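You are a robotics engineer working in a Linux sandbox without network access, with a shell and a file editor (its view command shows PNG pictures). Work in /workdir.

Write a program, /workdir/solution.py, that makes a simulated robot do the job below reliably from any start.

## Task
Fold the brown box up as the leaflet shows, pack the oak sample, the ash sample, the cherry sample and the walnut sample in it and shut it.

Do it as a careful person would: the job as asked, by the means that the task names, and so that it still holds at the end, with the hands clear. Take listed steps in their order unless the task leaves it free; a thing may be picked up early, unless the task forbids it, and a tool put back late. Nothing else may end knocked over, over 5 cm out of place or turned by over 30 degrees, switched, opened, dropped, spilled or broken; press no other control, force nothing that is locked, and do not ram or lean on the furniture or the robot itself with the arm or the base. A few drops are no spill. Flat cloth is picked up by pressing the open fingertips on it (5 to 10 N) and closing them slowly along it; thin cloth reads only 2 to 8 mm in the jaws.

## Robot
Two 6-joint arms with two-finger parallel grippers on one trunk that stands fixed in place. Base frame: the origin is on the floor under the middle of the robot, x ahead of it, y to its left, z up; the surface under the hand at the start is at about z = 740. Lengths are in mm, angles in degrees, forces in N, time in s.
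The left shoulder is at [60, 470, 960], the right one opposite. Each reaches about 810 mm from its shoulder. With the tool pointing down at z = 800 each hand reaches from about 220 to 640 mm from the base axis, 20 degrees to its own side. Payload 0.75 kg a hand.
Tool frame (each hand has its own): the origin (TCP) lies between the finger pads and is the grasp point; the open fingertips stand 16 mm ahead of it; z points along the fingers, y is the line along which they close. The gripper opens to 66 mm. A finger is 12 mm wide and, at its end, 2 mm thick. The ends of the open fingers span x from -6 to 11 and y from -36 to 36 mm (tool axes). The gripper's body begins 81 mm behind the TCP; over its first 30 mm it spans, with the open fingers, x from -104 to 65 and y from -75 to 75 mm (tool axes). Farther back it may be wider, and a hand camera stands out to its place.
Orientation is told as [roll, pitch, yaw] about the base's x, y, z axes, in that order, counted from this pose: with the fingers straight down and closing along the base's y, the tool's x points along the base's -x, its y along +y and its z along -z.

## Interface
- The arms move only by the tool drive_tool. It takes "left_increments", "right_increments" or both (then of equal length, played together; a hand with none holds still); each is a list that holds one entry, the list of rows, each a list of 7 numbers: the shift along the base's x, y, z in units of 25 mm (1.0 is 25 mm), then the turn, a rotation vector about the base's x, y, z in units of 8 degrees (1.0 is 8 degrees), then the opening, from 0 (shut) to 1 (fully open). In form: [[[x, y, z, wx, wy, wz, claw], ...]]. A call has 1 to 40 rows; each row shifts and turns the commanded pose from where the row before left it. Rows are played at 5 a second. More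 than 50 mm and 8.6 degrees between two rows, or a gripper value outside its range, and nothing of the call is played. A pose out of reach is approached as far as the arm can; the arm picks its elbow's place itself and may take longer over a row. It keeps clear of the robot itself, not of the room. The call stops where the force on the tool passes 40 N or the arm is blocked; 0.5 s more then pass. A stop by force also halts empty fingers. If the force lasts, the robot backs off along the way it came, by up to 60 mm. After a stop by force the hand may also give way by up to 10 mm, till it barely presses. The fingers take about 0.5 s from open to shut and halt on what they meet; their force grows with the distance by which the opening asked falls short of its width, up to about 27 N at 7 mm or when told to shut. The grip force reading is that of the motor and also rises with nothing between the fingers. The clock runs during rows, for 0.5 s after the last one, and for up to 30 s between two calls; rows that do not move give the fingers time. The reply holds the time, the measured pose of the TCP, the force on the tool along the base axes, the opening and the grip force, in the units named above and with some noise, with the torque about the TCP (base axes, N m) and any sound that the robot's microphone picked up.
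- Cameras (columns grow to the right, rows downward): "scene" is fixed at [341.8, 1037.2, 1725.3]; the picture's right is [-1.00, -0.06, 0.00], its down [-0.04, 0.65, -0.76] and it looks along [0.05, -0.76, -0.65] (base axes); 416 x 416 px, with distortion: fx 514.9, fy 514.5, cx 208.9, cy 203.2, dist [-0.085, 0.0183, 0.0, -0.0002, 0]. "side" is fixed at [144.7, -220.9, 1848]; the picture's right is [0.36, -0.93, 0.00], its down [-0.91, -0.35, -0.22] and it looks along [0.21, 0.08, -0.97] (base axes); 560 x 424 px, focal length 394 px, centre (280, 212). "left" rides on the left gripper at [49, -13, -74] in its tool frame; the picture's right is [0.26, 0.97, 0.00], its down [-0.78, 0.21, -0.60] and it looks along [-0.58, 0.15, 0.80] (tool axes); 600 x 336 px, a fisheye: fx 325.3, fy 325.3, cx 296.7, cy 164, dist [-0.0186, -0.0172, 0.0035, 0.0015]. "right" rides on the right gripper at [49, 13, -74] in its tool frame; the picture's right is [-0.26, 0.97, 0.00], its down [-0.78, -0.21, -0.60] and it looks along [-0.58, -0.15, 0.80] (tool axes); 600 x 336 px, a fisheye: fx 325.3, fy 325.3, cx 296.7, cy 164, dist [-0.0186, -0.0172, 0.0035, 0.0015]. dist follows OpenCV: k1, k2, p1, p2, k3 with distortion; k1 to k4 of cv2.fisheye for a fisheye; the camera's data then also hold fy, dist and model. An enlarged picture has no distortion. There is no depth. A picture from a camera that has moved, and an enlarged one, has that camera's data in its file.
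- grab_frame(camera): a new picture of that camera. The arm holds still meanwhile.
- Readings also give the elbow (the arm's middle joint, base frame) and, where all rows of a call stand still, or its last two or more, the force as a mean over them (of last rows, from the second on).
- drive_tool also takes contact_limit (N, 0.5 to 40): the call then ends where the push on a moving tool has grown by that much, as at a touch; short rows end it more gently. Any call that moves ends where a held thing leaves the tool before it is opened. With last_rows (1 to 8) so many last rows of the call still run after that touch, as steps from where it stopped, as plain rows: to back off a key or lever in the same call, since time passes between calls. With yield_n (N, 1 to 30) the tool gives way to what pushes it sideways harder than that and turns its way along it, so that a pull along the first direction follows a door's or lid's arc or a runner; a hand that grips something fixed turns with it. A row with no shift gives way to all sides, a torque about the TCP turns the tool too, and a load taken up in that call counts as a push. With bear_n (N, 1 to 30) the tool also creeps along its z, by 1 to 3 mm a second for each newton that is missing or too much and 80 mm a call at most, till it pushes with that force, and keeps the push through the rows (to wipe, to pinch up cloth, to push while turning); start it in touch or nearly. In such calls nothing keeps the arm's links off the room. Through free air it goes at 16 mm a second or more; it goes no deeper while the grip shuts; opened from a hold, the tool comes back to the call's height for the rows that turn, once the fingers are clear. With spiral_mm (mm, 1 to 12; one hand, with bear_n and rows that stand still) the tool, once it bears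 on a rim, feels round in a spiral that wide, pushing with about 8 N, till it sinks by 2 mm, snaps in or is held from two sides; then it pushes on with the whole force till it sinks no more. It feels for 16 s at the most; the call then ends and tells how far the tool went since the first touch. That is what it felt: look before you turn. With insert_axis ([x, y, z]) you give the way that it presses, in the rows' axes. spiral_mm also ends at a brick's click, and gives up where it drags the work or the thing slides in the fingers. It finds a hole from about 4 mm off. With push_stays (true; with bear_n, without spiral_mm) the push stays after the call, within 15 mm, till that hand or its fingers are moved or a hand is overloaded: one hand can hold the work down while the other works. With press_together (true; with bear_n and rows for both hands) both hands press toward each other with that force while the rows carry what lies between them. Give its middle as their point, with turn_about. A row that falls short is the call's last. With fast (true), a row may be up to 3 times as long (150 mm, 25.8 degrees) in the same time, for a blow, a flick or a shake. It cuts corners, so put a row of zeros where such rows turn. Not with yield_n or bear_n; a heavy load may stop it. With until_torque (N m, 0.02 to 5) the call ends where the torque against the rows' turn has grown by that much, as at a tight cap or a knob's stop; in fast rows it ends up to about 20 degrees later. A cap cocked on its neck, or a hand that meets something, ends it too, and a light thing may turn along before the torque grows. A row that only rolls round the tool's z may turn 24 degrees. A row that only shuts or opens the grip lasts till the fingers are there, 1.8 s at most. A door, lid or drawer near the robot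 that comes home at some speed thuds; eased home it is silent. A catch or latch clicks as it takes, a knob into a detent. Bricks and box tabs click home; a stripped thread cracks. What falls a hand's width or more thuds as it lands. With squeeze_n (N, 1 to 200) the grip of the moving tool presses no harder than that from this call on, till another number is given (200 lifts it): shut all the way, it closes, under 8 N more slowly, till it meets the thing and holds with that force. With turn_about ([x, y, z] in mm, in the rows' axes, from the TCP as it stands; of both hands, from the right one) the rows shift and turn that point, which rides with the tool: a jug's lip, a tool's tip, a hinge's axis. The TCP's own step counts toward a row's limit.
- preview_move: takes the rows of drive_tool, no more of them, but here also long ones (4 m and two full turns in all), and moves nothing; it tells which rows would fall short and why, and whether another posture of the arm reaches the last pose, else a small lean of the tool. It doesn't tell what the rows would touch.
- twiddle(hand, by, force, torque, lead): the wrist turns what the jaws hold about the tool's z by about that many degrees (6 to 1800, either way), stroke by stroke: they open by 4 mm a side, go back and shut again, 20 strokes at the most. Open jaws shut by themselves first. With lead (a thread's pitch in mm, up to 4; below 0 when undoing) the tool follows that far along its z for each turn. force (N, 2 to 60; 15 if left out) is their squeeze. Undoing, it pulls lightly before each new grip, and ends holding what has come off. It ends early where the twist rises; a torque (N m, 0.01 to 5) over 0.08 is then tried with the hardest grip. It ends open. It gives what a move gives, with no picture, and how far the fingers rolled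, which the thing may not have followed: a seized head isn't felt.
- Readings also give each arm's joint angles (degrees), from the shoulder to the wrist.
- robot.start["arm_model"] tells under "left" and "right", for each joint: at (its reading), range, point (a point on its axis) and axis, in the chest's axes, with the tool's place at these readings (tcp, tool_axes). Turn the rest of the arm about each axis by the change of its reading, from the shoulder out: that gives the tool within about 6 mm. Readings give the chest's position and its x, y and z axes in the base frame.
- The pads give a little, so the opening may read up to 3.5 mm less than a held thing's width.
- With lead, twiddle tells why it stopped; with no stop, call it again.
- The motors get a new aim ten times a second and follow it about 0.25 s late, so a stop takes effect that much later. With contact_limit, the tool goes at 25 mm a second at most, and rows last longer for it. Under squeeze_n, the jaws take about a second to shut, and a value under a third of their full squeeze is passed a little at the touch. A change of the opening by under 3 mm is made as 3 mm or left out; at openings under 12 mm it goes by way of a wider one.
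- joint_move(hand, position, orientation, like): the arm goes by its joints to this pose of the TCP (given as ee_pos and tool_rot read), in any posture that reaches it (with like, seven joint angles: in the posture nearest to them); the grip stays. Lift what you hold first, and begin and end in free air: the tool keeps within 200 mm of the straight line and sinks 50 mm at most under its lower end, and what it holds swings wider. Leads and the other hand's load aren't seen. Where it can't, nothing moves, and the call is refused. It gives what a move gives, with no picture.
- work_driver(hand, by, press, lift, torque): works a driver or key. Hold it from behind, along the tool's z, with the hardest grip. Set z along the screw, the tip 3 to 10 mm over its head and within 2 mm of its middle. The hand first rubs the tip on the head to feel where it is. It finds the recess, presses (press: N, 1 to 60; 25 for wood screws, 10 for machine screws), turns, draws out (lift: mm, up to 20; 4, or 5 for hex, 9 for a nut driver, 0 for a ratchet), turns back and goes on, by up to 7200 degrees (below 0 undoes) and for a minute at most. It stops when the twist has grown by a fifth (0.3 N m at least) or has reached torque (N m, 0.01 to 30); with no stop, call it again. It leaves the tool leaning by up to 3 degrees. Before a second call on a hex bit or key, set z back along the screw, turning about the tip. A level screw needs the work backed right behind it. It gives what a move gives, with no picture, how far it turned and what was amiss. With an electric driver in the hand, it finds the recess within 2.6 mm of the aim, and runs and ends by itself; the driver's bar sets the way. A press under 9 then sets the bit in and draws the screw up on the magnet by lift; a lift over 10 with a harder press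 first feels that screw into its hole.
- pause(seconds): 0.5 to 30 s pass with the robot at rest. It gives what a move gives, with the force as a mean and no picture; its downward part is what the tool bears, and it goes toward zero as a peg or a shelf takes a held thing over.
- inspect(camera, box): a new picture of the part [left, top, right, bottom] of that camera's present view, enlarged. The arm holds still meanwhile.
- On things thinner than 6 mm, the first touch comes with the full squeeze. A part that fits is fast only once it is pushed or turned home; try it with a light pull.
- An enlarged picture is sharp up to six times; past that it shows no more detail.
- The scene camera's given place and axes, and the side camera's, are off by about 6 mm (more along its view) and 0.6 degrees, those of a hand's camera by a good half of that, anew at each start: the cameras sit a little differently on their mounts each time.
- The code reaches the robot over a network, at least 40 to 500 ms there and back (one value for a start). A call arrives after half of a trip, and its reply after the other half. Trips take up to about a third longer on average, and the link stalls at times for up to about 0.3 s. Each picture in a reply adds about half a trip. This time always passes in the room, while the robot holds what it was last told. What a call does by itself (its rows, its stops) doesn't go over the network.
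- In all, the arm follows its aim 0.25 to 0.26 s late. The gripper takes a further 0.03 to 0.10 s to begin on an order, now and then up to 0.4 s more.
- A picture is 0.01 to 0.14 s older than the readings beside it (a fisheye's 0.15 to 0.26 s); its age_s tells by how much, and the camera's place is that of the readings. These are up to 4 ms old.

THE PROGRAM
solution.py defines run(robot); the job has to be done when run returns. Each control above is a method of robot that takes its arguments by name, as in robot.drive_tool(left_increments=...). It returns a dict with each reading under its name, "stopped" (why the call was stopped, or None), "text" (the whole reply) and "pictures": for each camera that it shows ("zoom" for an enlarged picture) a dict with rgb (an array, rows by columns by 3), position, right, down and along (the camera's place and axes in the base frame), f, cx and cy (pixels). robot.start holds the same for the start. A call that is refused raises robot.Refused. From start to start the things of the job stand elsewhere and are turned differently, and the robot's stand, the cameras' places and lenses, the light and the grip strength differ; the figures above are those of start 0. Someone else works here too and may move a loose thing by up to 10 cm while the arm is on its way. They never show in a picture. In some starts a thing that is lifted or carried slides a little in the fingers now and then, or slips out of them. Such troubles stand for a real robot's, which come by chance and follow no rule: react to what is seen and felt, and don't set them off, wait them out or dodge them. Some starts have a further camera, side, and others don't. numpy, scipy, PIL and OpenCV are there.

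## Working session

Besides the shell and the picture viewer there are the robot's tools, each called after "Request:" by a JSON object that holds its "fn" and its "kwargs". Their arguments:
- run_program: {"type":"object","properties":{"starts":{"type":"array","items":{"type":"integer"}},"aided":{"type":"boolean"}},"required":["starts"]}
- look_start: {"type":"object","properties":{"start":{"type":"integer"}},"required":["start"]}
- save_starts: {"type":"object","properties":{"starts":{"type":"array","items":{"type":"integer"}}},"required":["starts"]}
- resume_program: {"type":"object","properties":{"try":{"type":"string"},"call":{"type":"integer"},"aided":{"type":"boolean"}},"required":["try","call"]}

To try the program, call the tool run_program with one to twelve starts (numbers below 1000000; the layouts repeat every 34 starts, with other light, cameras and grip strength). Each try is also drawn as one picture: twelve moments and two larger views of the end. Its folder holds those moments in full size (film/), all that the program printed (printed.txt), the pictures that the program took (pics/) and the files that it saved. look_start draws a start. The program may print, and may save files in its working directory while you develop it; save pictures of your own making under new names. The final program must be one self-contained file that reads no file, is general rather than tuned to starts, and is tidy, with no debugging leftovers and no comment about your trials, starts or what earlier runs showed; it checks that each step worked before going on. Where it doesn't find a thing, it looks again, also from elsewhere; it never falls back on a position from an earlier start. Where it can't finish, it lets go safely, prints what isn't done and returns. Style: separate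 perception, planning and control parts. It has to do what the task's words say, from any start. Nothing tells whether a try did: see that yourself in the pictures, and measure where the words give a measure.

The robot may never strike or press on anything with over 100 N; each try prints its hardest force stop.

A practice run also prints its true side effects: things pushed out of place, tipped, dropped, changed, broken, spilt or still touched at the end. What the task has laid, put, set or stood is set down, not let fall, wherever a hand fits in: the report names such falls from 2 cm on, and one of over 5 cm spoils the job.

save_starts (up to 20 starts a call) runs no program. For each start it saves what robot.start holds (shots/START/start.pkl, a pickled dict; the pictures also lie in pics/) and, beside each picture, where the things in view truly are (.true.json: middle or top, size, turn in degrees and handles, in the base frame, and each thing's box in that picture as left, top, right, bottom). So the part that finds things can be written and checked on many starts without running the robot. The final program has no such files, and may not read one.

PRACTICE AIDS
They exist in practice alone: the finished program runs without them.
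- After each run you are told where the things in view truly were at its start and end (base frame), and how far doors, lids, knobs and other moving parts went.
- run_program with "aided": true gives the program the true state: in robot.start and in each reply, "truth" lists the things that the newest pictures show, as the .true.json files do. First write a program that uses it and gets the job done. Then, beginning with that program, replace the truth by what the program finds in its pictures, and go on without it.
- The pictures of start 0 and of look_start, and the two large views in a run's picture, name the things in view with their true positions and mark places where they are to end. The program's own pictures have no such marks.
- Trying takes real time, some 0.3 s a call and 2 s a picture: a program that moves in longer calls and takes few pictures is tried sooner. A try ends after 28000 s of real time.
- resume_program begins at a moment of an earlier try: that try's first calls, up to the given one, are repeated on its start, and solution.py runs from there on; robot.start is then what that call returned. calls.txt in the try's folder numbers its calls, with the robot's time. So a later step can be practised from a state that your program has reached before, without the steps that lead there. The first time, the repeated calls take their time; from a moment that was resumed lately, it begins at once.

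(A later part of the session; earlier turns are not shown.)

```bash
cd /workdir && cat src/20_vision.py src/30_samples.py
```

```text
# ======================================================================================
# Perception
# ======================================================================================

class View:
    """A picture with its camera: pose has the picture's right, down and viewing direction as axes.

    The layer card is 1 where card shows, -1 where the table does, and 0 elsewhere.
    """

    def __init__(self, picture, name, joints=None):
        self.name, self.joints = name, joints
        self.rgb = np.asarray(picture["rgb"])
        axes = np.column_stack([picture["right"], picture["down"], picture["along"]]).astype(float)
        u, _, vt = np.linalg.svd(axes)
        self.pose = Pose(picture["position"], u @ vt)
        self.focal = vec(picture["f"], picture.get("fy", picture["f"]))
        self.centre = vec(picture["cx"], picture["cy"])
        self.dist = picture.get("dist")
        self.fisheye = picture.get("model") == "fisheye"
        self.size = vec(self.rgb.shape[1], self.rgb.shape[0])
        self.colour = cv2.GaussianBlur(self.rgb.astype(np.float32), (0, 0), 0.7)
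        self.card = card_like(self.colour).astype(np.float32) - table_like(self.colour)

    def project(self, points, pose=None):
        """Pixels of base-frame points; points outside the lens's field come out far off the picture."""
        pose = pose or self.pose
        c = (np.asarray(points, float) - pose.p) @ pose.R
        if self.fisheye:
            r = np.maximum(np.hypot(c[..., 0], c[..., 1]), 1e-9)
            t = np.arctan2(r, c[..., 2])
            valid = t < 1.3
            bent = t * (1 + sum(k * t ** (2 * i + 2) for i, k in enumerate(self.dist)))
            n = c[..., :2] * (bent / r)[..., None]
        else:
            n = c[..., :2] / np.maximum(c[..., 2:], 1e-6)
            r2 = np.minimum((n * n).sum(-1), 4.0)
            valid = (c[..., 2] > 1) & (r2 < 1.2)
            if self.dist is not None:
                k1, k2, p1, p2, k3 = self.dist
                x, y = n[..., 0], n[..., 1]
                g = 1 + r2 * (k1 + r2 * (k2 + r2 * k3))
                n = np.stack([x * g + 2 * p1 * x * y + p2 * (r2 + 2 * x * x),
                              y * g + p1 * (r2 + 2 * y * y) + 2 * p2 * x * y], -1)
        return np.where(valid[..., None], n * self.focal + self.centre, -1e4)

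    def contains(self, pixels, margin=1.0):
        return ((pixels >= margin) & (pixels <= self.size - margin)).all(-1)

    def sample(self, pixels, layer=None):
        """The colours, or another layer's values, at pixels (rows x columns x 2); zero outside the picture."""
        p = (pixels - 0.5).astype(np.float32)
        return cv2.remap(self.colour if layer is None else layer, p[..., 0], p[..., 1], cv2.INTER_LINEAR)


def blueness(colour):
    """About 0.4 on the blue table, 0 on grey or black things and -0.25 on card, in light and shade alike."""
    return (colour[..., 2] - colour[..., 0]) / (colour[..., 2] + colour[..., 0] + 25.0)


def table_like(colour):
    return (blueness(colour) > np.interp(colour[..., 2], (180, 250), (0.13, 0.06))) & (colour[..., 2] > 40)


def card_like(colour):
    return (blueness(colour) < -0.07) & (colour[..., 0] > 50)


def wood_like(colour):
    """True for card, too, and for the white labels."""
    return ~table_like(colour) & (colour[..., 0] > np.where(blueness(colour) < -0.1, 28, 110))


def table_grid(step, low=(100, -760), high=(900, 760), z=TABLE_Z):
    xs, ys = np.meshgrid(np.arange(low[0], high[0], step), np.arange(low[1], high[1], step), indexing="ij")
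    return np.stack([xs, ys, np.full(xs.shape, float(z))], -1)


def find_blank(views, step=5.0):
    """Rough pose of the flat blank: its shape is matched to a top view made of all pictures."""
    grid = table_grid(step, (-300, -1000), (1100, 1000), TABLE_Z + CARD)
    card = sum(view.sample(view.project(grid), view.card) for view in views)
    half = int(400 / step)
    best = (-np.inf, None)
    for yaw in range(0, 360, 3):
        shape = np.zeros((2 * half + 1, 2 * half + 1), np.uint8)
        for _, _, _, outline in PANELS.values():
            points = np.array(outline) @ turn(Z, yaw)[:2, :2].T / step + half
            cv2.fillPoly(shape, [np.round(points[:, ::-1] * 16).astype(np.int32)], 1, shift=4)
        rim = (cv2.dilate(shape, np.ones((9, 9))) - shape).astype(np.float32)
        score = cv2.matchTemplate(card, shape.astype(np.float32) - rim, cv2.TM_CCORR)
        _, top, _, (column, row) = cv2.minMaxLoc(score)
        if top > best[0]:
            best = (top, box_frame(*grid[row + half, column + half, :2], yaw))
    return best[1]


def _rim(outline, spacing=4.0):
    """Points round a panel on both its faces, and the way that its edge runs at each."""
    points, runs = [], []
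    for a, b in zip(outline, np.roll(outline, -1, 0)):
        count = max(1, int(np.linalg.norm(b - a) / spacing))
        points += [a + (b - a) * i / count for i in range(count)]
        runs += [unit(b - a) * (i > 0) for i in range(count)]
    points, runs = np.array(points), np.column_stack([runs, np.zeros(len(runs))])
    return np.array([np.column_stack([points, np.full(len(points), z)]) for z in (0, CARD)]), np.array([runs, runs])


RIMS = {name: _rim(np.array(panel[3], float)) for name, panel in PANELS.items()}


def silhouette(view, camera, angles, scale=1):
    """Mask of the box in a picture; the camera's pose is given in the box's frame."""
    mask = np.zeros((view.size[::-1] * scale).astype(int), np.uint8)
    poses = panel_poses(angles)
    for name in PANELS:
        pixels = view.project(poses[name] @ RIMS[name][0], camera)
        pixels = pixels[:, (pixels[..., 0] > -1e3).all(0)]
        if pixels.shape[1] > 2:
            pixels = np.round((np.clip(pixels, -3e3, 3e3) * scale - 0.5) * 8).astype(np.int32)
            for face in (pixels[0], pixels[1], (pixels[0] + pixels[1]) // 2):
                cv2.fillPoly(mask, [np.ascontiguousarray(face)], 1, shift=3)
    return mask


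def edge_offsets(view, pixels, normals, reach, inside=card_like):
    """How far along its normal each pixel is from a step from a thing to the table, and where there is a clear one."""
    steps = np.arange(-reach - 4, reach + 4.01, 0.5)
    colour = view.sample(pixels[:, None] + steps[None, :, None] * normals[:, None])
    contrast = colour[..., 2] - colour[..., 0]
    inner, outer = slice(0, -12), slice(12, None)
    fits = inside(colour)[:, inner] & table_like(colour)[:, outer]
    rise = np.where(fits, contrast[:, 8:-4] - contrast[:, 4:-8], -1.0)
    rise = rise * np.exp(-0.5 * (steps[6:-6] / (1.2 * reach)) ** 2)
    index = rise.argmax(1)
    rows = np.arange(len(pixels))
    window = contrast[rows[:, None], index[:, None] + np.arange(13)]
    slope = np.maximum(np.diff(window, axis=1), 0) ** 2 + 1e-6
    offset = steps[index] + 0.25 + 0.5 * (slope @ np.arange(12)) / slope.sum(1)
    return offset, (rise[rows, index] > 4) & view.contains(pixels + offset[:, None] * normals, 4)


def outline_points(view, camera, angles):
    """Points of the box that lie on its outline in a picture, with pixels and outward normals."""
    poses = panel_poses(angles)
    points = np.vstack([(poses[name] @ RIMS[name][0]).reshape(-1, 3) for name in PANELS])
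    runs = np.vstack([RIMS[name][1].reshape(-1, 3) @ poses[name].R.T for name in PANELS])
    pixels = view.project(points, camera)
    along = view.project(points + runs, camera) - pixels
    length = np.linalg.norm(along, axis=1)
    keep = view.contains(pixels, 8) & (length > 0.05) & (length < 20)
    points, pixels = points[keep], pixels[keep]
    across = along[keep][:, ::-1] * vec(1, -1) / length[keep, None]
    mask = silhouette(view, camera, angles, 3)

    def covered(distance):
        columns, rows = ((pixels + distance * across) * 3).astype(int).T
        return mask[rows, columns] > 0

    ahead = ~covered(0.6) & ~covered(4) & covered(-4)
    behind = ~covered(-0.6) & ~covered(-4) & covered(4)
    across[behind] *= -1
    return points[ahead | behind], pixels[ahead | behind], across[ahead | behind]


def softened(residuals, scale):
    """Residuals whose squares add up to a loss that grows only slowly for outliers."""
    return np.sign(residuals) * np.sqrt(np.log1p((residuals / scale) ** 2))


ASKEW = 0.08


class Survey:
    """A Kalman filter over the joints' reading errors, the cameras' mounting errors and the box's place."""

    SLOTS = {"left": slice(0, 12), "right": slice(12, 24), "scene": slice(24, 30), "side": slice(30, 36)}
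    BOX = slice(36, 39)
    PICTURE_NOISE = np.diag(vec(0.6, 0.6, 0.6, 0.12, 0.12, 0.12) ** 2)

    def __init__(self):
        self.angles = {}
        self.forget()

    def forget(self):
        arm = [0.8, 0.8, 0.8, 2.0, 2.0, 2.0] + [2.5] * 3 + [0.35] * 3
        fixed = [7.0] * 3 + [0.7] * 3
        self.state = np.zeros(39)
        self.spread = np.diag(np.square(arm * 2 + fixed * 2 + [0.0] * 3))

    @property
    def box(self):
        return box_frame(*self.state[self.BOX])

    def offsets(self, hand):
        return self.state[self.SLOTS[hand]][:6]

    def unsettle(self, mm, degrees, box=None):
        """The box may have moved by about so much, from where it was or from a new guess."""
        if box is not None:
            self.state[self.BOX] = (*box.p[:2], box.yaw)
        self.spread[self.BOX, self.BOX] += np.diag(vec(mm, mm, degrees) ** 2)

    def camera(self, view, state=None):
        """Where the camera truly was."""
        errors = (self.state if state is None else state)[self.SLOTS[view.name]]
        if view.joints is None:
            return nudged(view.pose, errors)
        mount = arm_chain(view.name, view.joints)[0].inverse() @ view.pose
        return arm_chain(view.name, view.joints + errors[:6])[0] @ nudged(mount, errors[6:])

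    def camera_in_box(self, view, state=None):
        state = self.state if state is None else state
        return box_frame(*state[self.BOX]).inverse() @ self.camera(view, state)

    def absorb(self, view):
        """Fits the box's outline to a picture and learns from it. Tells whether it fitted."""
        guess = self.camera_in_box(view)
        moved = [self.camera_in_box(view, self.state + 0.01 * e) for e in np.eye(len(self.state))]
        slope = np.array([np.r_[m.p - guess.p, turn_between(guess.R, m.R)] for m in moved]).T / 0.01
        expected = slope @ self.spread @ slope.T + self.PICTURE_NOISE
        root = np.linalg.cholesky(expected)
        x = np.zeros(6)
        for reach in (36, 24, 16, 10, 6, 4, 3):
            points, pixels, normals = outline_points(view, nudged(guess, root @ x), self.angles)
            if len(points) < 25:
                return False
            offset, clear = edge_offsets(view, pixels, normals, reach)
            if clear.sum() < 25:
                return False
            points, normals, found = points[clear], normals[clear], (pixels + offset[:, None] * normals)[clear]

            def misfit(x):
                gaps = ((view.project(points, nudged(guess, root @ x)) - found) * normals).sum(1)
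                return np.r_[0.5 * softened(gaps, max(0.7, reach / 5)), x]

            fit = least_squares(misfit, x, max_nfev=20)
            x = fit.x
        self.quality = (clear.sum(), len(clear), np.median(np.abs(fit.fun[:-6])) * 1.4, np.linalg.norm(x))
        if np.median(np.abs(fit.fun[:-6])) > 0.4 or np.linalg.norm(x) > 7:
            return False
        gain = self.spread @ slope.T @ np.linalg.inv(expected)
        self.state = self.state + gain @ root @ x
        self.spread = self.spread - gain @ (expected - root @ np.linalg.inv(fit.jac.T @ fit.jac) @ root.T) @ gain.T
        return True

    def missing(self, view):
        """The share of the box, as far as a picture should show it, in whose place there is table."""
        mask = cv2.erode(silhouette(view, self.camera_in_box(view), self.angles), np.ones((5, 5)))
        seen = view.card[mask > 0]
        return (seen < 0).sum() / (np.abs(seen).sum() + 300)

    def seek(self, views):
        """The pose near the last one in which the box, folded as it is, covers the most card and the least table."""
        poses = panel_poses(self.angles)
        points = np.vstack([poses[name] @ (0.8 * rim[1, ::6] + 0.2 * rim[1].mean(0)) for name, (rim, _) in RIMS.items()])
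        shifts = table_grid(10, (-120, -120), (121, 121), 0).reshape(-1, 1, 3)
        frames = [box_frame(*self.box.p[:2], self.box.yaw + spin) for spin in range(-32, 33, 4)]
        scores = np.array([sum(view.sample(view.project(frame @ points + shifts, self.camera(view)), view.card).sum(1)
                               for view in views) for frame in frames])
        frame, shift = np.unravel_index(scores.argmax(), scores.shape)
        return frames[frame].shifted(shifts[shift, 0])

    def fitting(self, views, shapes):
        """Those of these sets of crease angles with which the box's outline fits the pictures."""
        scores = np.array([sum(view.card[silhouette(view, self.camera_in_box(view), {**self.angles, **shape}) > 0].sum()
                               for view in views) for shape in shapes])
        self.scores = scores
        return [shape for shape, score in zip(shapes, scores) if score > scores.max() - 100]

    def crease_angle(self, view, name, top=112):
        """The highest angle of a crease that fits the box's outline in a picture."""
        return self.fitting([view], [{name: angle} for angle in range(0, top + 1, 2)])[-1][name]

    def ear_angle(self, view, name):
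        """An ear is seen against card: this is the angle at which its rim lies on the strongest edges."""
        camera, points, runs = self.camera_in_box(view), RIMS[name][0].mean(0), RIMS[name][1][0]
        free = (np.abs(points[:, 1]) > FLOOR_Y + 15) & runs.any(1)

        def strength(angle):
            pose = panel_poses({**self.angles, name: angle})[name]
            pixels = view.project(pose @ points[free], camera)
            along = view.project(pose @ (points + runs)[free], camera) - pixels
            across = along[:, ::-1] * vec(1, -1) / (np.linalg.norm(along, axis=1, keepdims=True) + 1e-6)
            colour = view.sample(pixels[:, None] + np.arange(-6, 7, 3)[:, None] * across[:, None])
            steps = np.abs(np.diff(np.log(colour + 10), axis=1)).max(2).sum(1)
            lit = colour.max(2).min(1) > 22
            return np.minimum(steps[lit], 0.8).sum() / (lit.sum() + 6)

        return max(range(-45, 124, 3), key=strength)


class Chart:
    """A top view of the table made of several pictures: where it is bare, and where wood lies on it."""

    STEP, CORNER = 4.0, vec(100, -760)
    GROUND = table_grid(STEP, CORNER)

    def __init__(self, views, survey):
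        self.bare = np.zeros(self.GROUND.shape[:2], bool)
        wood, table = np.zeros((2, *self.bare.shape), np.float32)
        self.colour = np.zeros(self.GROUND.shape, np.float32)
        for view in views:
            camera = survey.camera(view)
            self.bare |= table_like(view.sample(view.project(self.GROUND, camera)))
            points = self.GROUND + 0.7 * SAMPLE[2] * Z
            pixels = view.project(points, camera)
            colour = view.sample(pixels)
            box = silhouette(view, survey.camera_in_box(view), survey.angles)
            hidden = cv2.remap(cv2.dilate(box, np.ones((5, 5))), *np.float32(pixels.transpose(2, 0, 1)), cv2.INTER_NEAREST)
            steep = camera.p[2] - points[..., 2] > 0.4 * np.linalg.norm(camera.p - points, axis=2)
            woody = wood_like(colour) & steep & (hidden == 0)
            wood += woody
            table += table_like(colour) & steep
            self.colour += colour * woody[..., None]
        self.colour /= np.maximum(wood, 1)[..., None]
        self.woody = (wood - table) / (wood + table + 0.1)

    def cells(self, points):
        """Row and column of base-frame points."""
        cells = np.round((np.asarray(points)[..., :2] - self.CORNER) / self.STEP).astype(int)
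        return tuple(np.moveaxis(np.clip(cells, 0, np.array(self.bare.shape) - 1), -1, 0))

    def covered(self, outlines):
        """Mask of the cells under these convex outlines."""
        mask = np.zeros(self.bare.shape, np.uint8)
        for outline in outlines:
            cv2.fillConvexPoly(mask, cv2.convexHull(np.column_stack(self.cells(outline)[::-1]).astype(np.int32)), 1)
        return mask > 0

    def room(self, mask):
        """How far each cell is from the nearest one of a mask."""
        return cv2.distanceTransform((~mask).astype(np.uint8), cv2.DIST_L2, 5) * self.STEP

    def blocks(self, least=0.62):
        """Rough poses of sample-sized pieces of wood with table round them, the clearest first."""
        offsets = np.stack(np.mgrid[-16:17, -16:17], -1) * self.STEP
        yaws, scores = range(0, 180, 10), []
        for yaw in yaws:
            beyond = (np.abs(offsets @ turn(Z, yaw)[:2, :2]) - SAMPLE[:2] / 2).max(-1)
            inside, around = beyond < -1, (beyond > 7) & (beyond < 19)
            scores.append(cv2.filter2D(self.woody, -1, (inside / inside.sum() - around / around.sum()) / 2))
        best, which = np.max(scores, 0), np.argmax(scores, 0)
        found = []
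        while best.max() > least:
            cell = np.unravel_index(best.argmax(), best.shape)
            found.append(on_table(*self.GROUND[cell][:2], yaws[which[cell]]))
            best[np.linalg.norm(self.GROUND - self.GROUND[cell], axis=2) < SAMPLE[1]] = 0
        return found

    def named(self, poses):
        """Tells four samples apart: cherry and walnut are the red ones, walnut darker; oak is yellower than ash."""
        def tint(pose):
            return np.median(self.colour[self.cells(pose @ (SAMPLE_CORNERS * 0.7))], axis=0) + 1

        poses = sorted(poses, key=lambda pose: tint(pose)[0] / tint(pose)[1])
        oak, ash = sorted(poses[:2], key=lambda pose: tint(pose)[2] / tint(pose)[1])
        walnut, cherry = sorted(poses[2:], key=lambda pose: tint(pose)[0])
        return {"oak": oak, "ash": ash, "cherry": cherry, "walnut": walnut}


def fit_sample(view, camera, guess):
    """The pose of a sample from its outline against the table, or None if that does not fit."""
    x = vec(*guess.p[:2], guess.yaw)
    shares = np.linspace(0.1, 0.9, 14)[:, None, None]
    for reach in (14, 8, 5, 3):
        corners = view.project(on_table(*x) @ SAMPLE_CORNERS, camera)
        starts = cv2.convexHull(np.float32(corners), returnPoints=False)[:, 0]
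        ends = np.roll(starts, -1)
        points = (SAMPLE_CORNERS[starts] * (1 - shares) + SAMPLE_CORNERS[ends] * shares).reshape(-1, 3)
        normals = np.tile([unit(side[::-1] * (1, -1)) for side in corners[ends] - corners[starts]], (len(shares), 1))
        pixels = view.project(on_table(*x) @ points, camera)
        offset, clear = edge_offsets(view, pixels, normals, reach, lambda colour: ~table_like(colour))
        if clear.mean() < 0.45:
            return None

        def gaps(x):
            return (((view.project(on_table(*x) @ points, camera) - pixels) * normals).sum(1) - offset)[clear]

        x = least_squares(gaps, x, loss="cauchy", f_scale=reach / 3, max_nfev=20).x
    return on_table(*x) if np.median(np.abs(gaps(x))) < 2 else None
```

```bash
cd /workdir && cat src/40_planning.py
```

```text
# ======================================================================================
# Planning
# ======================================================================================

class Aim:
    """A tool pose with the opening, and a push (base axes, N) that a point of the tool is to exert."""

    def __init__(self, tool, opening, push=(0, 0, 0), at=(0, 0, TIP)):
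        self.tool, self.opening = tool, float(opening)
        self.push, self.at = np.array(push, float), np.array(at, float)

    def copy(self, opening=None, push=None, shift=(0, 0, 0)):
        return Aim(self.tool.shifted(shift), self.opening if opening is None else opening,
                   self.push if push is None else push, self.at)

    def placed(self, frame):
        """The same aim in the base frame. In a mirrored frame the two fingers change places."""
        tool, swap = frame @ self.tool, vec(1, np.sign(np.linalg.det(frame.R)), 1)
        return Aim(Pose(tool.p, tool.R * swap), self.opening, frame.R @ self.push, self.at * swap)

    def toward(self, other, t):
        tool = nudged(self.tool, t * np.r_[other.tool.p - self.tool.p, turn_between(self.tool.R, other.tool.R)])
        return Aim(tool, *(a + t * (b - a) for a, b in
                           ((self.opening, other.opening), (self.push, other.push), (self.at, other.at))))


def distance(a, b):
    """How far two tool poses are apart, with a degree counted as a millimetre and a half."""
    return math.hypot(np.linalg.norm(a.p - b.p), 1.5 * np.linalg.norm(turn_between(a.R, b.R)))


def straight(start, aims, speed=1.0):
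    """One aim for each row, along straight pieces, with a gentle start and end."""
    aims = [start, *aims]
    lengths = [max(np.linalg.norm(b.tool.p - a.tool.p) / 12, np.linalg.norm(turn_between(a.tool.R, b.tool.R)) / 4,
                   abs(b.opening - a.opening) / 25, np.linalg.norm(b.push - a.push) / 7, 1e-3) / speed
               for a, b in zip(aims, aims[1:])]
    marks = np.r_[0, np.cumsum(lengths)]
    places = np.interp(eased(marks[-1]) * marks[-1], marks, np.arange(len(aims)))
    return [aims[i].toward(aims[i + 1], s - i) for s in places for i in [min(int(s), len(aims) - 2)]]


def eased(rows):
    """Shares of a way at the end of each row, for a way that takes so many rows at full speed."""
    steps = np.ones(math.ceil(rows) + (rows > 2))
    if rows > 2:
        steps[[0, -1]] = 0.5
    return np.cumsum(steps) / steps.sum()


# Outermost points of the gripper with its cameras, in the tool's frame.
HULL = np.array([(x, s * y, z) for s in (1, -1) for x, y, z in
                 [(6, 36, 17), (-6, 36, 17), (20, 76, -72), (-20, 76, -72), (20, 76, -100), (-20, 76, -100),
                  (65, 28, -66), (65, 28, -88), (-60, 25, -115), (-113, 25, -115), (-113, 25, -158)]], float)


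def clearance(box, angles, start, end, least):
    """How high the fingertips have to go between two points, to pass over the box."""
    poses = panel_poses(angles)
    points = box @ np.vstack([poses[name] @ RIMS[name][0][1] for name in PANELS])
    way = (end - start)[:2]
    shares = np.clip((points - start)[:, :2] @ way / (way @ way + 1), 0, 1)
    near = np.linalg.norm((points - start)[:, :2] - shares[:, None] * way, axis=1) < 110
    return max(least, points[near, 2].max(initial=0) - TABLE_Z + 30)


def within_reach(hand, tool, reach=592.0):
    """The pose drawn toward the shoulder, on its level, as far as the arm needs."""
    wrist = tool.p - HAND * tool.R[:, 2] - SHOULDER[hand]
    excess = np.linalg.norm(wrist[:2]) - math.sqrt(max(reach ** 2 - wrist[2] ** 2, 0.0))
    return tool.shifted(-max(excess, 0.0) * unit(wrist * vec(1, 1, 0)))


def detour(hand, start, end, height):
    """A way through free air: up, across by the joints and down."""
    def raised(aim):
        tool = aim.tool.shifted(Z * max(0.0, TABLE_Z + height - (aim.tool @ HULL)[:, 2].min()))
        return Aim(within_reach(hand, tool), aim.opening, at=aim.at)

    first, last = raised(start), raised(end)
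    q0, q1 = arm_joints(hand, first.tool), arm_joints(hand, last.tool)
    across = [raised(Aim(arm_chain(hand, q0 + t * (q1 - q0))[0], first.opening + t * (last.opening - first.opening)))
              for t in np.linspace(0, 1, 13)[1:]]
    return straight(start, [first, *across, end], speed=1.8)


def upright(camera_side):
    """Fingers straight down, with the hand's camera toward this side."""
    return np.column_stack([camera_side, np.cross(-Z, camera_side), -Z])


def leaning(R, toward, degrees):
    """The same hand with its upper end leant toward a level direction."""
    return turn(np.cross(Z, toward), degrees) @ R


def fingertip(point, R, opening=0.0, side=None, push=(0, 0, 0)):
    """The aim that puts the shut fingers' tip, or that of the open finger on this side, at a point."""
    at = vec(0, 0 if side is None else np.sign(R[:, 1] @ side) * opening / 2, TIP)
    return Aim(Pose(point - R @ at, R), opening, push, at)


def facing(hand, point, lean=0.0, tilt=0.0, spin=0.0):
    """The arm's easiest orientation at a point, leant toward its shoulder, tilted aside and spun about the fingers."""
    back = unit((SHOULDER[hand] - point) * vec(1, 1, 0))
    return turn(back, SENSE[hand] * tilt) @ leaning(turn(Z, SENSE[hand] * spin) @ upright(back), back, lean)


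def comfortable(hand, tool):
    """Whether the arm takes this pose, and one above it, with room to spare.

    That is, in its joints, toward its own stand, and toward the far side of the table, where the leaflet leans.
    """
    x, y, z = (tool @ HULL).T
    near = np.hypot(x - SHOULDER[hand][0], y - SHOULDER[hand][1]).min() < 90 or (x[z < 900] < 190).any()
    far = (x > np.where(np.abs(y) < 340, max(585, tool.p[0] + 25) + 0.3 * (z - TABLE_Z), np.inf))[2:].any()
    postures = [arm_joints(hand, tool.shifted(up * Z)) for up in (0, 100)]
    return not near and not far and all(
        q is not None and q[2] > 33 and q[4] > 14 and (np.abs(q - JOINT_RANGE.mean(1)) < np.ptp(JOINT_RANGE, axis=1) / 2 - 8).all()
        for q in postures)


def viewing(point, R, distance):
    """The aim from which the hand's camera sees a point between the open fingers, from this distance."""
    return Aim(Pose(point - R @ (vec(49, 0, -74) + distance * vec(-0.5, 0, 0.865)), R), OPENING)


def standing_by(hand):
    point = vec(400, -420 * SENSE[hand], TABLE_Z + 130)
    return fingertip(point, facing(hand, point), OPENING)


def between(start, end, t):
    return box_frame(*(start.p + t * (end.p - start.p))[:2], start.yaw + t * wrap(end.yaw - start.yaw))


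def working_place(box):
    """Where the blank is folded: square to the robot, within reach of both hands."""
    return box_frame(397, -66, 2) if box.R[1, 1] > 0 else box_frame(397, 66, 178)


def sliding_aims(hand, points, opening, press):
    """Aims that slide a thing along these points by pressing on it, or None if the arm cannot."""
    push = press * (0.35 * unit(points[-1] - points[0] + 1e-6 * X) - Z)

    def aim(point, lean):
        return fingertip(point, facing(hand, (points[0] + points[-1]) / 2, lean), opening, push=push)

    first, last = ([lean for lean in (0, 10, -10, 20, -20, 30, -30, 40, 45) if comfortable(hand, aim(point, lean).tool)]
                   for point in (points[0], points[-1]))
    leans = min(((a, b) for a in first for b in last if abs(a - b) <= 20), key=np.ptp, default=None)
    return leans and [aim(point, lean) for point, lean in zip(points, np.linspace(*leans, len(points)))]


def dragging_aims(hand, frames, ys):
    """Aims that drag the blank through these frames, by the first spot at these ys that stays over the table."""
    for spot in (vec(x, y, CARD) for y in ys for x in (0, 60, -60, 100, -100)):
        points = [frame @ spot for frame in frames]
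        aims = points[0][0] > 275 and sliding_aims(hand, points, 0, 8)
        if aims:
            return aims
    raise Trouble(f"the {hand} hand cannot reach the blank")


def work_zone(start, end):
    """What the blank sweeps on its way from one pose to another, and what the fingers need in front of it."""
    outlines = [np.insert(np.array(panel[3], float), 2, 0, axis=1) for panel in PANELS.values()]
    return ([between(start, end, t) @ outline for t in np.linspace(0, 1, 16) for outline in outlines]
            + [end @ [(-30, -230, 0), (30, -230, 0), (0, 0, 0)]])


GRIP_LEAN = 10.0


def gripping_aim(hand, sample, opening=OPENING):
    """The jaws across a sample, the hand leaning along it; None if the arm cannot take it where it lies."""
    along = sample.R[:, 0] * np.sign(sample.R[:, 0] @ (SHOULDER[hand] - sample.p))
    for side in (along, -along):
        aim = fingertip(sample.p + 8 * Z, leaning(upright(side), side, GRIP_LEAN), opening)
        if comfortable(hand, aim.tool):
            return aim
    return None


def sample_view(hand, sample):
    """The aim from which to measure a sample: with the hand turned as for the grip, else as steep as the arm can."""
    middle, grip = sample.p + SAMPLE[2] / 2 * Z, gripping_aim(hand, sample)
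    for R in ([grip.tool.R] if grip else []) + [facing(hand, middle, lean) for lean in (0, -15, -30, 10, 20, 30)]:
        for distance in (230, 290):
            aim = viewing(middle, R, distance)
            if comfortable(hand, aim.tool):
                return aim
    raise Trouble(f"the {hand} hand cannot look at {np.round(middle)}")


def parking_place(chart, hand, sample, taken):
    """The nearest place, away from the cells that are taken, where a sample is easy to get at."""
    ground = chart.GROUND
    reach = np.linalg.norm((ground - SHOULDER[hand])[..., :2], axis=2)
    room = np.minimum.reduce([chart.room(taken) - 75, reach - 360, 520 - reach, ground[..., 0] - 320, 520 - ground[..., 0]])
    cost = np.linalg.norm(ground - sample.p, axis=2) + 30 * np.maximum(-room, 0)
    for point in ground.reshape(-1, 3)[np.argsort(cost, axis=None)[:600:3]]:
        place = Pose(point, facing(hand, point) @ TOOL_DOWN)
        if gripping_aim(hand, place):
            return place
    raise Trouble("there is no room on the table")


def slide_into_reach(chart, hand, sample, blocked):
    """Aims that slide a sample by the shortest free straight way to where it can be taken."""
    top = sample.p + SAMPLE[2] * Z
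    outline = sample @ SAMPLE_CORNERS
    blocked = blocked & ~chart.covered([outline])
    for length in range(50, 300, 25):
        for way in (turn(Z, a) @ unit((SHOULDER[hand] - top) * vec(1, 1, 0)) for a in sorted(range(-180, 180, 15), key=abs)):
            if (all(gripping_aim(hand, sample.shifted(way * (length - short))) for short in (0, 30))
                    and not blocked[chart.covered([np.vstack([outline, outline + way * (length + 10)])])].any()):
                aims = sliding_aims(hand, [top + way * length * t for t in (0, *eased(length / 10))], 28, 8)
                if aims:
                    return aims
    raise Trouble("a sample lies out of reach")


def pressing(spot, toward, lean, lift=0.0, press=0.0):
    """Both fingertips on the card at a spot, the hand leaning out of the other's way."""
    R = leaning(upright(Y), toward, lean)
    at = vec(5.5 * toward[1], 0, TIP)
    return Aim(Pose(spot + (CARD + lift) * Z - R @ at, R), 50.0, -press * Z, at)


def crease_moment(angle, length):
    """What it takes, in N mm, to fold a crease of this length to an angle."""
    return 0.8 * length * min(1.0, (angle + 5) / 20)


class Fold:
    """The aims, in the box's frame, that raise a flat panel and fold it over."""

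    def __init__(self, name, crease, outward, width, length, R, inset=10.0, stiff_from=180.0):
        self.name, self.crease, self.outward, self.R = name, crease, outward, R
        self.width, self.length, self.inset, self.stiff_from = width, length, inset, stiff_from
        self.span = width + inset - 1

    def nip(self, roll, opening, lift=0.0, out=0.0, press=0.0, inward=0.0):
        """One finger presses inside the crease; the other takes the free edge and rises as the hand rolls."""
        R = leaning(self.R, -self.outward, roll)
        return fingertip(self.crease + (out - self.inset) * self.outward + (CARD + lift) * Z, R, opening,
                         -self.outward, -press * Z - inward * self.outward)

    def direction(self, angle):
        return self.outward * math.cos(math.radians(angle)) + Z * math.sin(math.radians(angle))

    def foot(self, out, press=0.0, inward=0.0):
        """The outer fingertip on the table, so far beyond the free edge."""
        return fingertip(self.crease + (self.width + out) * self.outward + (press == 0) * 4 * Z, self.R, OPENING,
                         self.outward, -press * Z - inward * self.outward)

    def behind(self, angle, depth=10.0, gap=0.0, effort=1.0):
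        """The outer finger lies behind the panel at this angle, its tip so deep below the free edge."""
        normal = self.direction(angle + 90)
        edge = self.crease + CARD / 2 * (Z - normal) + (self.width - 1.5 + gap) * self.direction(angle)
        moment = crease_moment(angle, self.length) * (1 + max(0.0, angle - self.stiff_from) / 4)
        push = effort * (normal * moment / (self.width - depth) - self.direction(angle) * np.interp(angle, (55, 85), (4, 0)))
        return fingertip(edge - depth * self.direction(max(angle, 83.5)), self.R, OPENING, self.outward, push)


def side_fold(side, y):
    """Far over, a side gets stiff, as its ears come to bear on the flat walls."""
    return Fold("side" + TAG[side], vec(side * FLOOR_X, y, 0), side * X, 50.5, 176, upright(Y), 13, stiff_from=134)


def wing_fold(side):
    return Fold("wing" + TAG[side], vec(side * 82, 245, 0), side * X, 42.2, 161, upright(-Y), 15)


def flap_fold():
    return Fold("flap", vec(0, 314.6, 0), Y, 41.6, 155, upright(-X))


def ear_aim(side, end, angle, effort=1.0):
    """A fingertip low down behind the ear of this side (-1, 1) and end of the box, with the ear at this angle."""
    along, ahead = (turn(Z, side * end * a) @ (end * Y) for a in (angle, angle + 90))
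    point = vec(side * 90, end * 88.2, 12 + 13 * max(0.0, -side * along[0])) + 47 * along - CARD / 2 * ahead
    lean = (22 if side > 0 else np.interp(angle, (0, 90), (0, 16))) * end * Y + 12 * side * X * (end * along[1])
    R = leaning(turn(Z, side * end * max(angle, 0) / 2) @ upright(end * Y), lean, np.linalg.norm(lean))
    return fingertip(point, R, 45.0, -ahead, effort * ahead * crease_moment(max(angle, 0), 70) / 47)


def rising(angle):
    """The direction of a panel in front of the box that has been raised to this angle."""
    return vec(0, -math.cos(math.radians(angle)), math.sin(math.radians(angle)))


def on_roll(raised, top, inner, place):
    """A point on the outside of the inner wall, so far from its crease, with the three front creases at these angles."""
    return (vec(0, -FLOOR_Y, CARD / 2) + WALL * rising(raised) + 6.9 * rising(raised + top)
            + place * rising(raised + top + inner) - CARD / 2 * rising(raised + top + inner + 90))


def on_wall(raised, height):
    """A point on the outside of the front wall."""
    return vec(0, -FLOOR_Y, CARD / 2) + height * rising(raised) - CARD / 2 * rising(raised + 90)


def at_front(lean):
    """The jaws closing along the box, the hand leaning away from its front."""
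    return leaning(upright(-X), -Y, lean)


def scooping_aim(raised, top, inner, push=0.0, gap=0.0):
    """The outer finger under the inner wall's edge."""
    direction = raised + top + inner
    tip = on_roll(raised, top, inner, 48 + gap) - 9 * rising(max(direction, 48.5))
    return fingertip(tip, at_front(35), OPENING, -Y, push * rising(direction + 90))


def leading_aim(raised, top, inner, opening, push=(0, 0), gap=0.0):
    """The back of the finger on the box's side leads the inner wall's edge up and over."""
    direction = raised + top + inner
    tip = on_roll(raised, top, inner, 48 + gap) - 16 * rising(max(direction, np.interp(direction, (50, 100), (104, 116))))
    return fingertip(tip - 2 * Y, at_front(np.interp(direction, (50, 100), (12, 0))), opening, Y, (0, *push))


def curling_aim(raised, top, inner, force, gap=0.0):
    """That finger's tip pushes the inner wall toward the front wall's foot, so that the top's outer crease gives."""
    tip = on_roll(raised, top, inner, 33) - gap * rising(raised + top + inner + 90)
    return fingertip(tip, at_front(0), 50, Y, force * unit(on_wall(raised, 0) - tip))


def raising_aim(raised, push=2.5, gap=0.0):
    """The outer finger under the front wall, the other beyond the inner wall."""
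    tip = on_wall(raised, WALL + 1) - 10 * rising(max(raised, 54.5)) - gap * Y
    return fingertip(tip, at_front(42), OPENING, -Y, push * rising(raised + 90))


def folding_aim(top, inner, press, gap=0.0, place=39.0):
    """One fingertip on the upright front wall, the other on the inner wall, so far from its crease."""
    tip = on_roll(90, top, inner, place) - gap * rising(180 + top + inner)
    other = on_wall(90, min(38.0, tip[2] - 3.5))
    span = tip - other
    return fingertip(other, at_front(math.degrees(math.atan2(span[2], span[1]))), np.linalg.norm(span), -Y, -press * Z)


def pinching_aim(height, opening, lean, press=0.0):
    """The jaws on the foot of the front wall and of the inner wall."""
    return fingertip(vec(0, max(opening, 10) / 2 - 93.1, height), at_front(lean), opening, push=-press * Z)


def opening_out(angle):
    """The direction of a panel behind the box that has been raised to this angle."""
    return vec(0, math.cos(math.radians(angle)), math.sin(math.radians(angle)))


def on_lid(back, lid, place, flap=0.0, down=0.0):
    """A point in the lid so far from its hinge, or from there down the flap, with the creases at these angles."""
    return (vec(0, FLOOR_Y, CARD / 2) + WALL * opening_out(back) + place * opening_out(back + lid)
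            + down * opening_out(back + lid + flap))


def lifting_aim(back, opening, gap=0.0):
    """The jaws on the folded flap, with the back wall at this angle."""
    lid = min(back / 2, 9.0)
    along = 64 + 0.6 * (back + lid)
    tip = on_lid(back, lid, LID, along - back - lid, 17 + gap)
    return fingertip(tip, leaning(upright(-X), Y, 90 - along), opening, push=min(back / 10, 1.5) * opening_out(back + lid))


def swinging_aim(angle, flip=1, bent=0.0):
    """Both fingertips behind the lid, with the back wall's and the lid's creases together at this angle.

    A lid whose crease is bent already gets pushed at its hinge until the back wall stands, lest its wings hit the ears.
    """
    back = min(angle - max(min(0.1 * angle, 10), bent), 90)
    place, push = np.interp(angle, (62, 95, 150), (150, 105, 70)), np.interp(angle, (10, 30, 95, 150), (0, 0.8, 1.2, 1.7))
    if bent > 15:
        place, push = np.interp(angle, (min(90 + bent, 148), 155), (4, 55)), np.interp(back, (45, 90), (0, 2.5))
    behind = opening_out(angle - 90)
    tip = on_lid(back, angle - back, place) + CARD / 2 * behind
    R, at = leaning(upright(flip * Y), Y, np.interp(angle, (100, 150), (45, 51))), vec(-5.5 * flip, 0, TIP)
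    return Aim(Pose(tip - R @ at, R), OPENING, -behind * push, at)


def tucking_aim(ajar, flap, down=28.0, gap=0.0):
    """One fingertip on the lid, which is ajar by this angle, the other so far down the flap, folded to its angle."""
    opening, lid = 52.0, 90 - ajar
    outside = opening_out(lid + flap)
    tip = on_lid(90, lid, LID, flap, down) + CARD / 2 * outside
    drop = (on_lid(90, lid, LID) - tip) @ opening_out(lid) + CARD / 2
    R = leaning(upright(-X), -Y, math.degrees(math.asin(drop / opening)) - ajar)
    push = -opening_out(lid) - outside * np.interp(flap, (55, 92), (0, 125)) / max(down, 24)
    return fingertip(tip + gap * Z, R, opening, -Y, push * (gap == 0))


def backstop_aim(y, height, press=0.0):
    """Both fingertips behind the back wall."""
    R, at = leaning(upright(-Y), Y, 15), vec(5.5, 0, TIP)
    return Aim(Pose(vec(0, y, height) - R @ at, R), OPENING, -press * Z, at)
```

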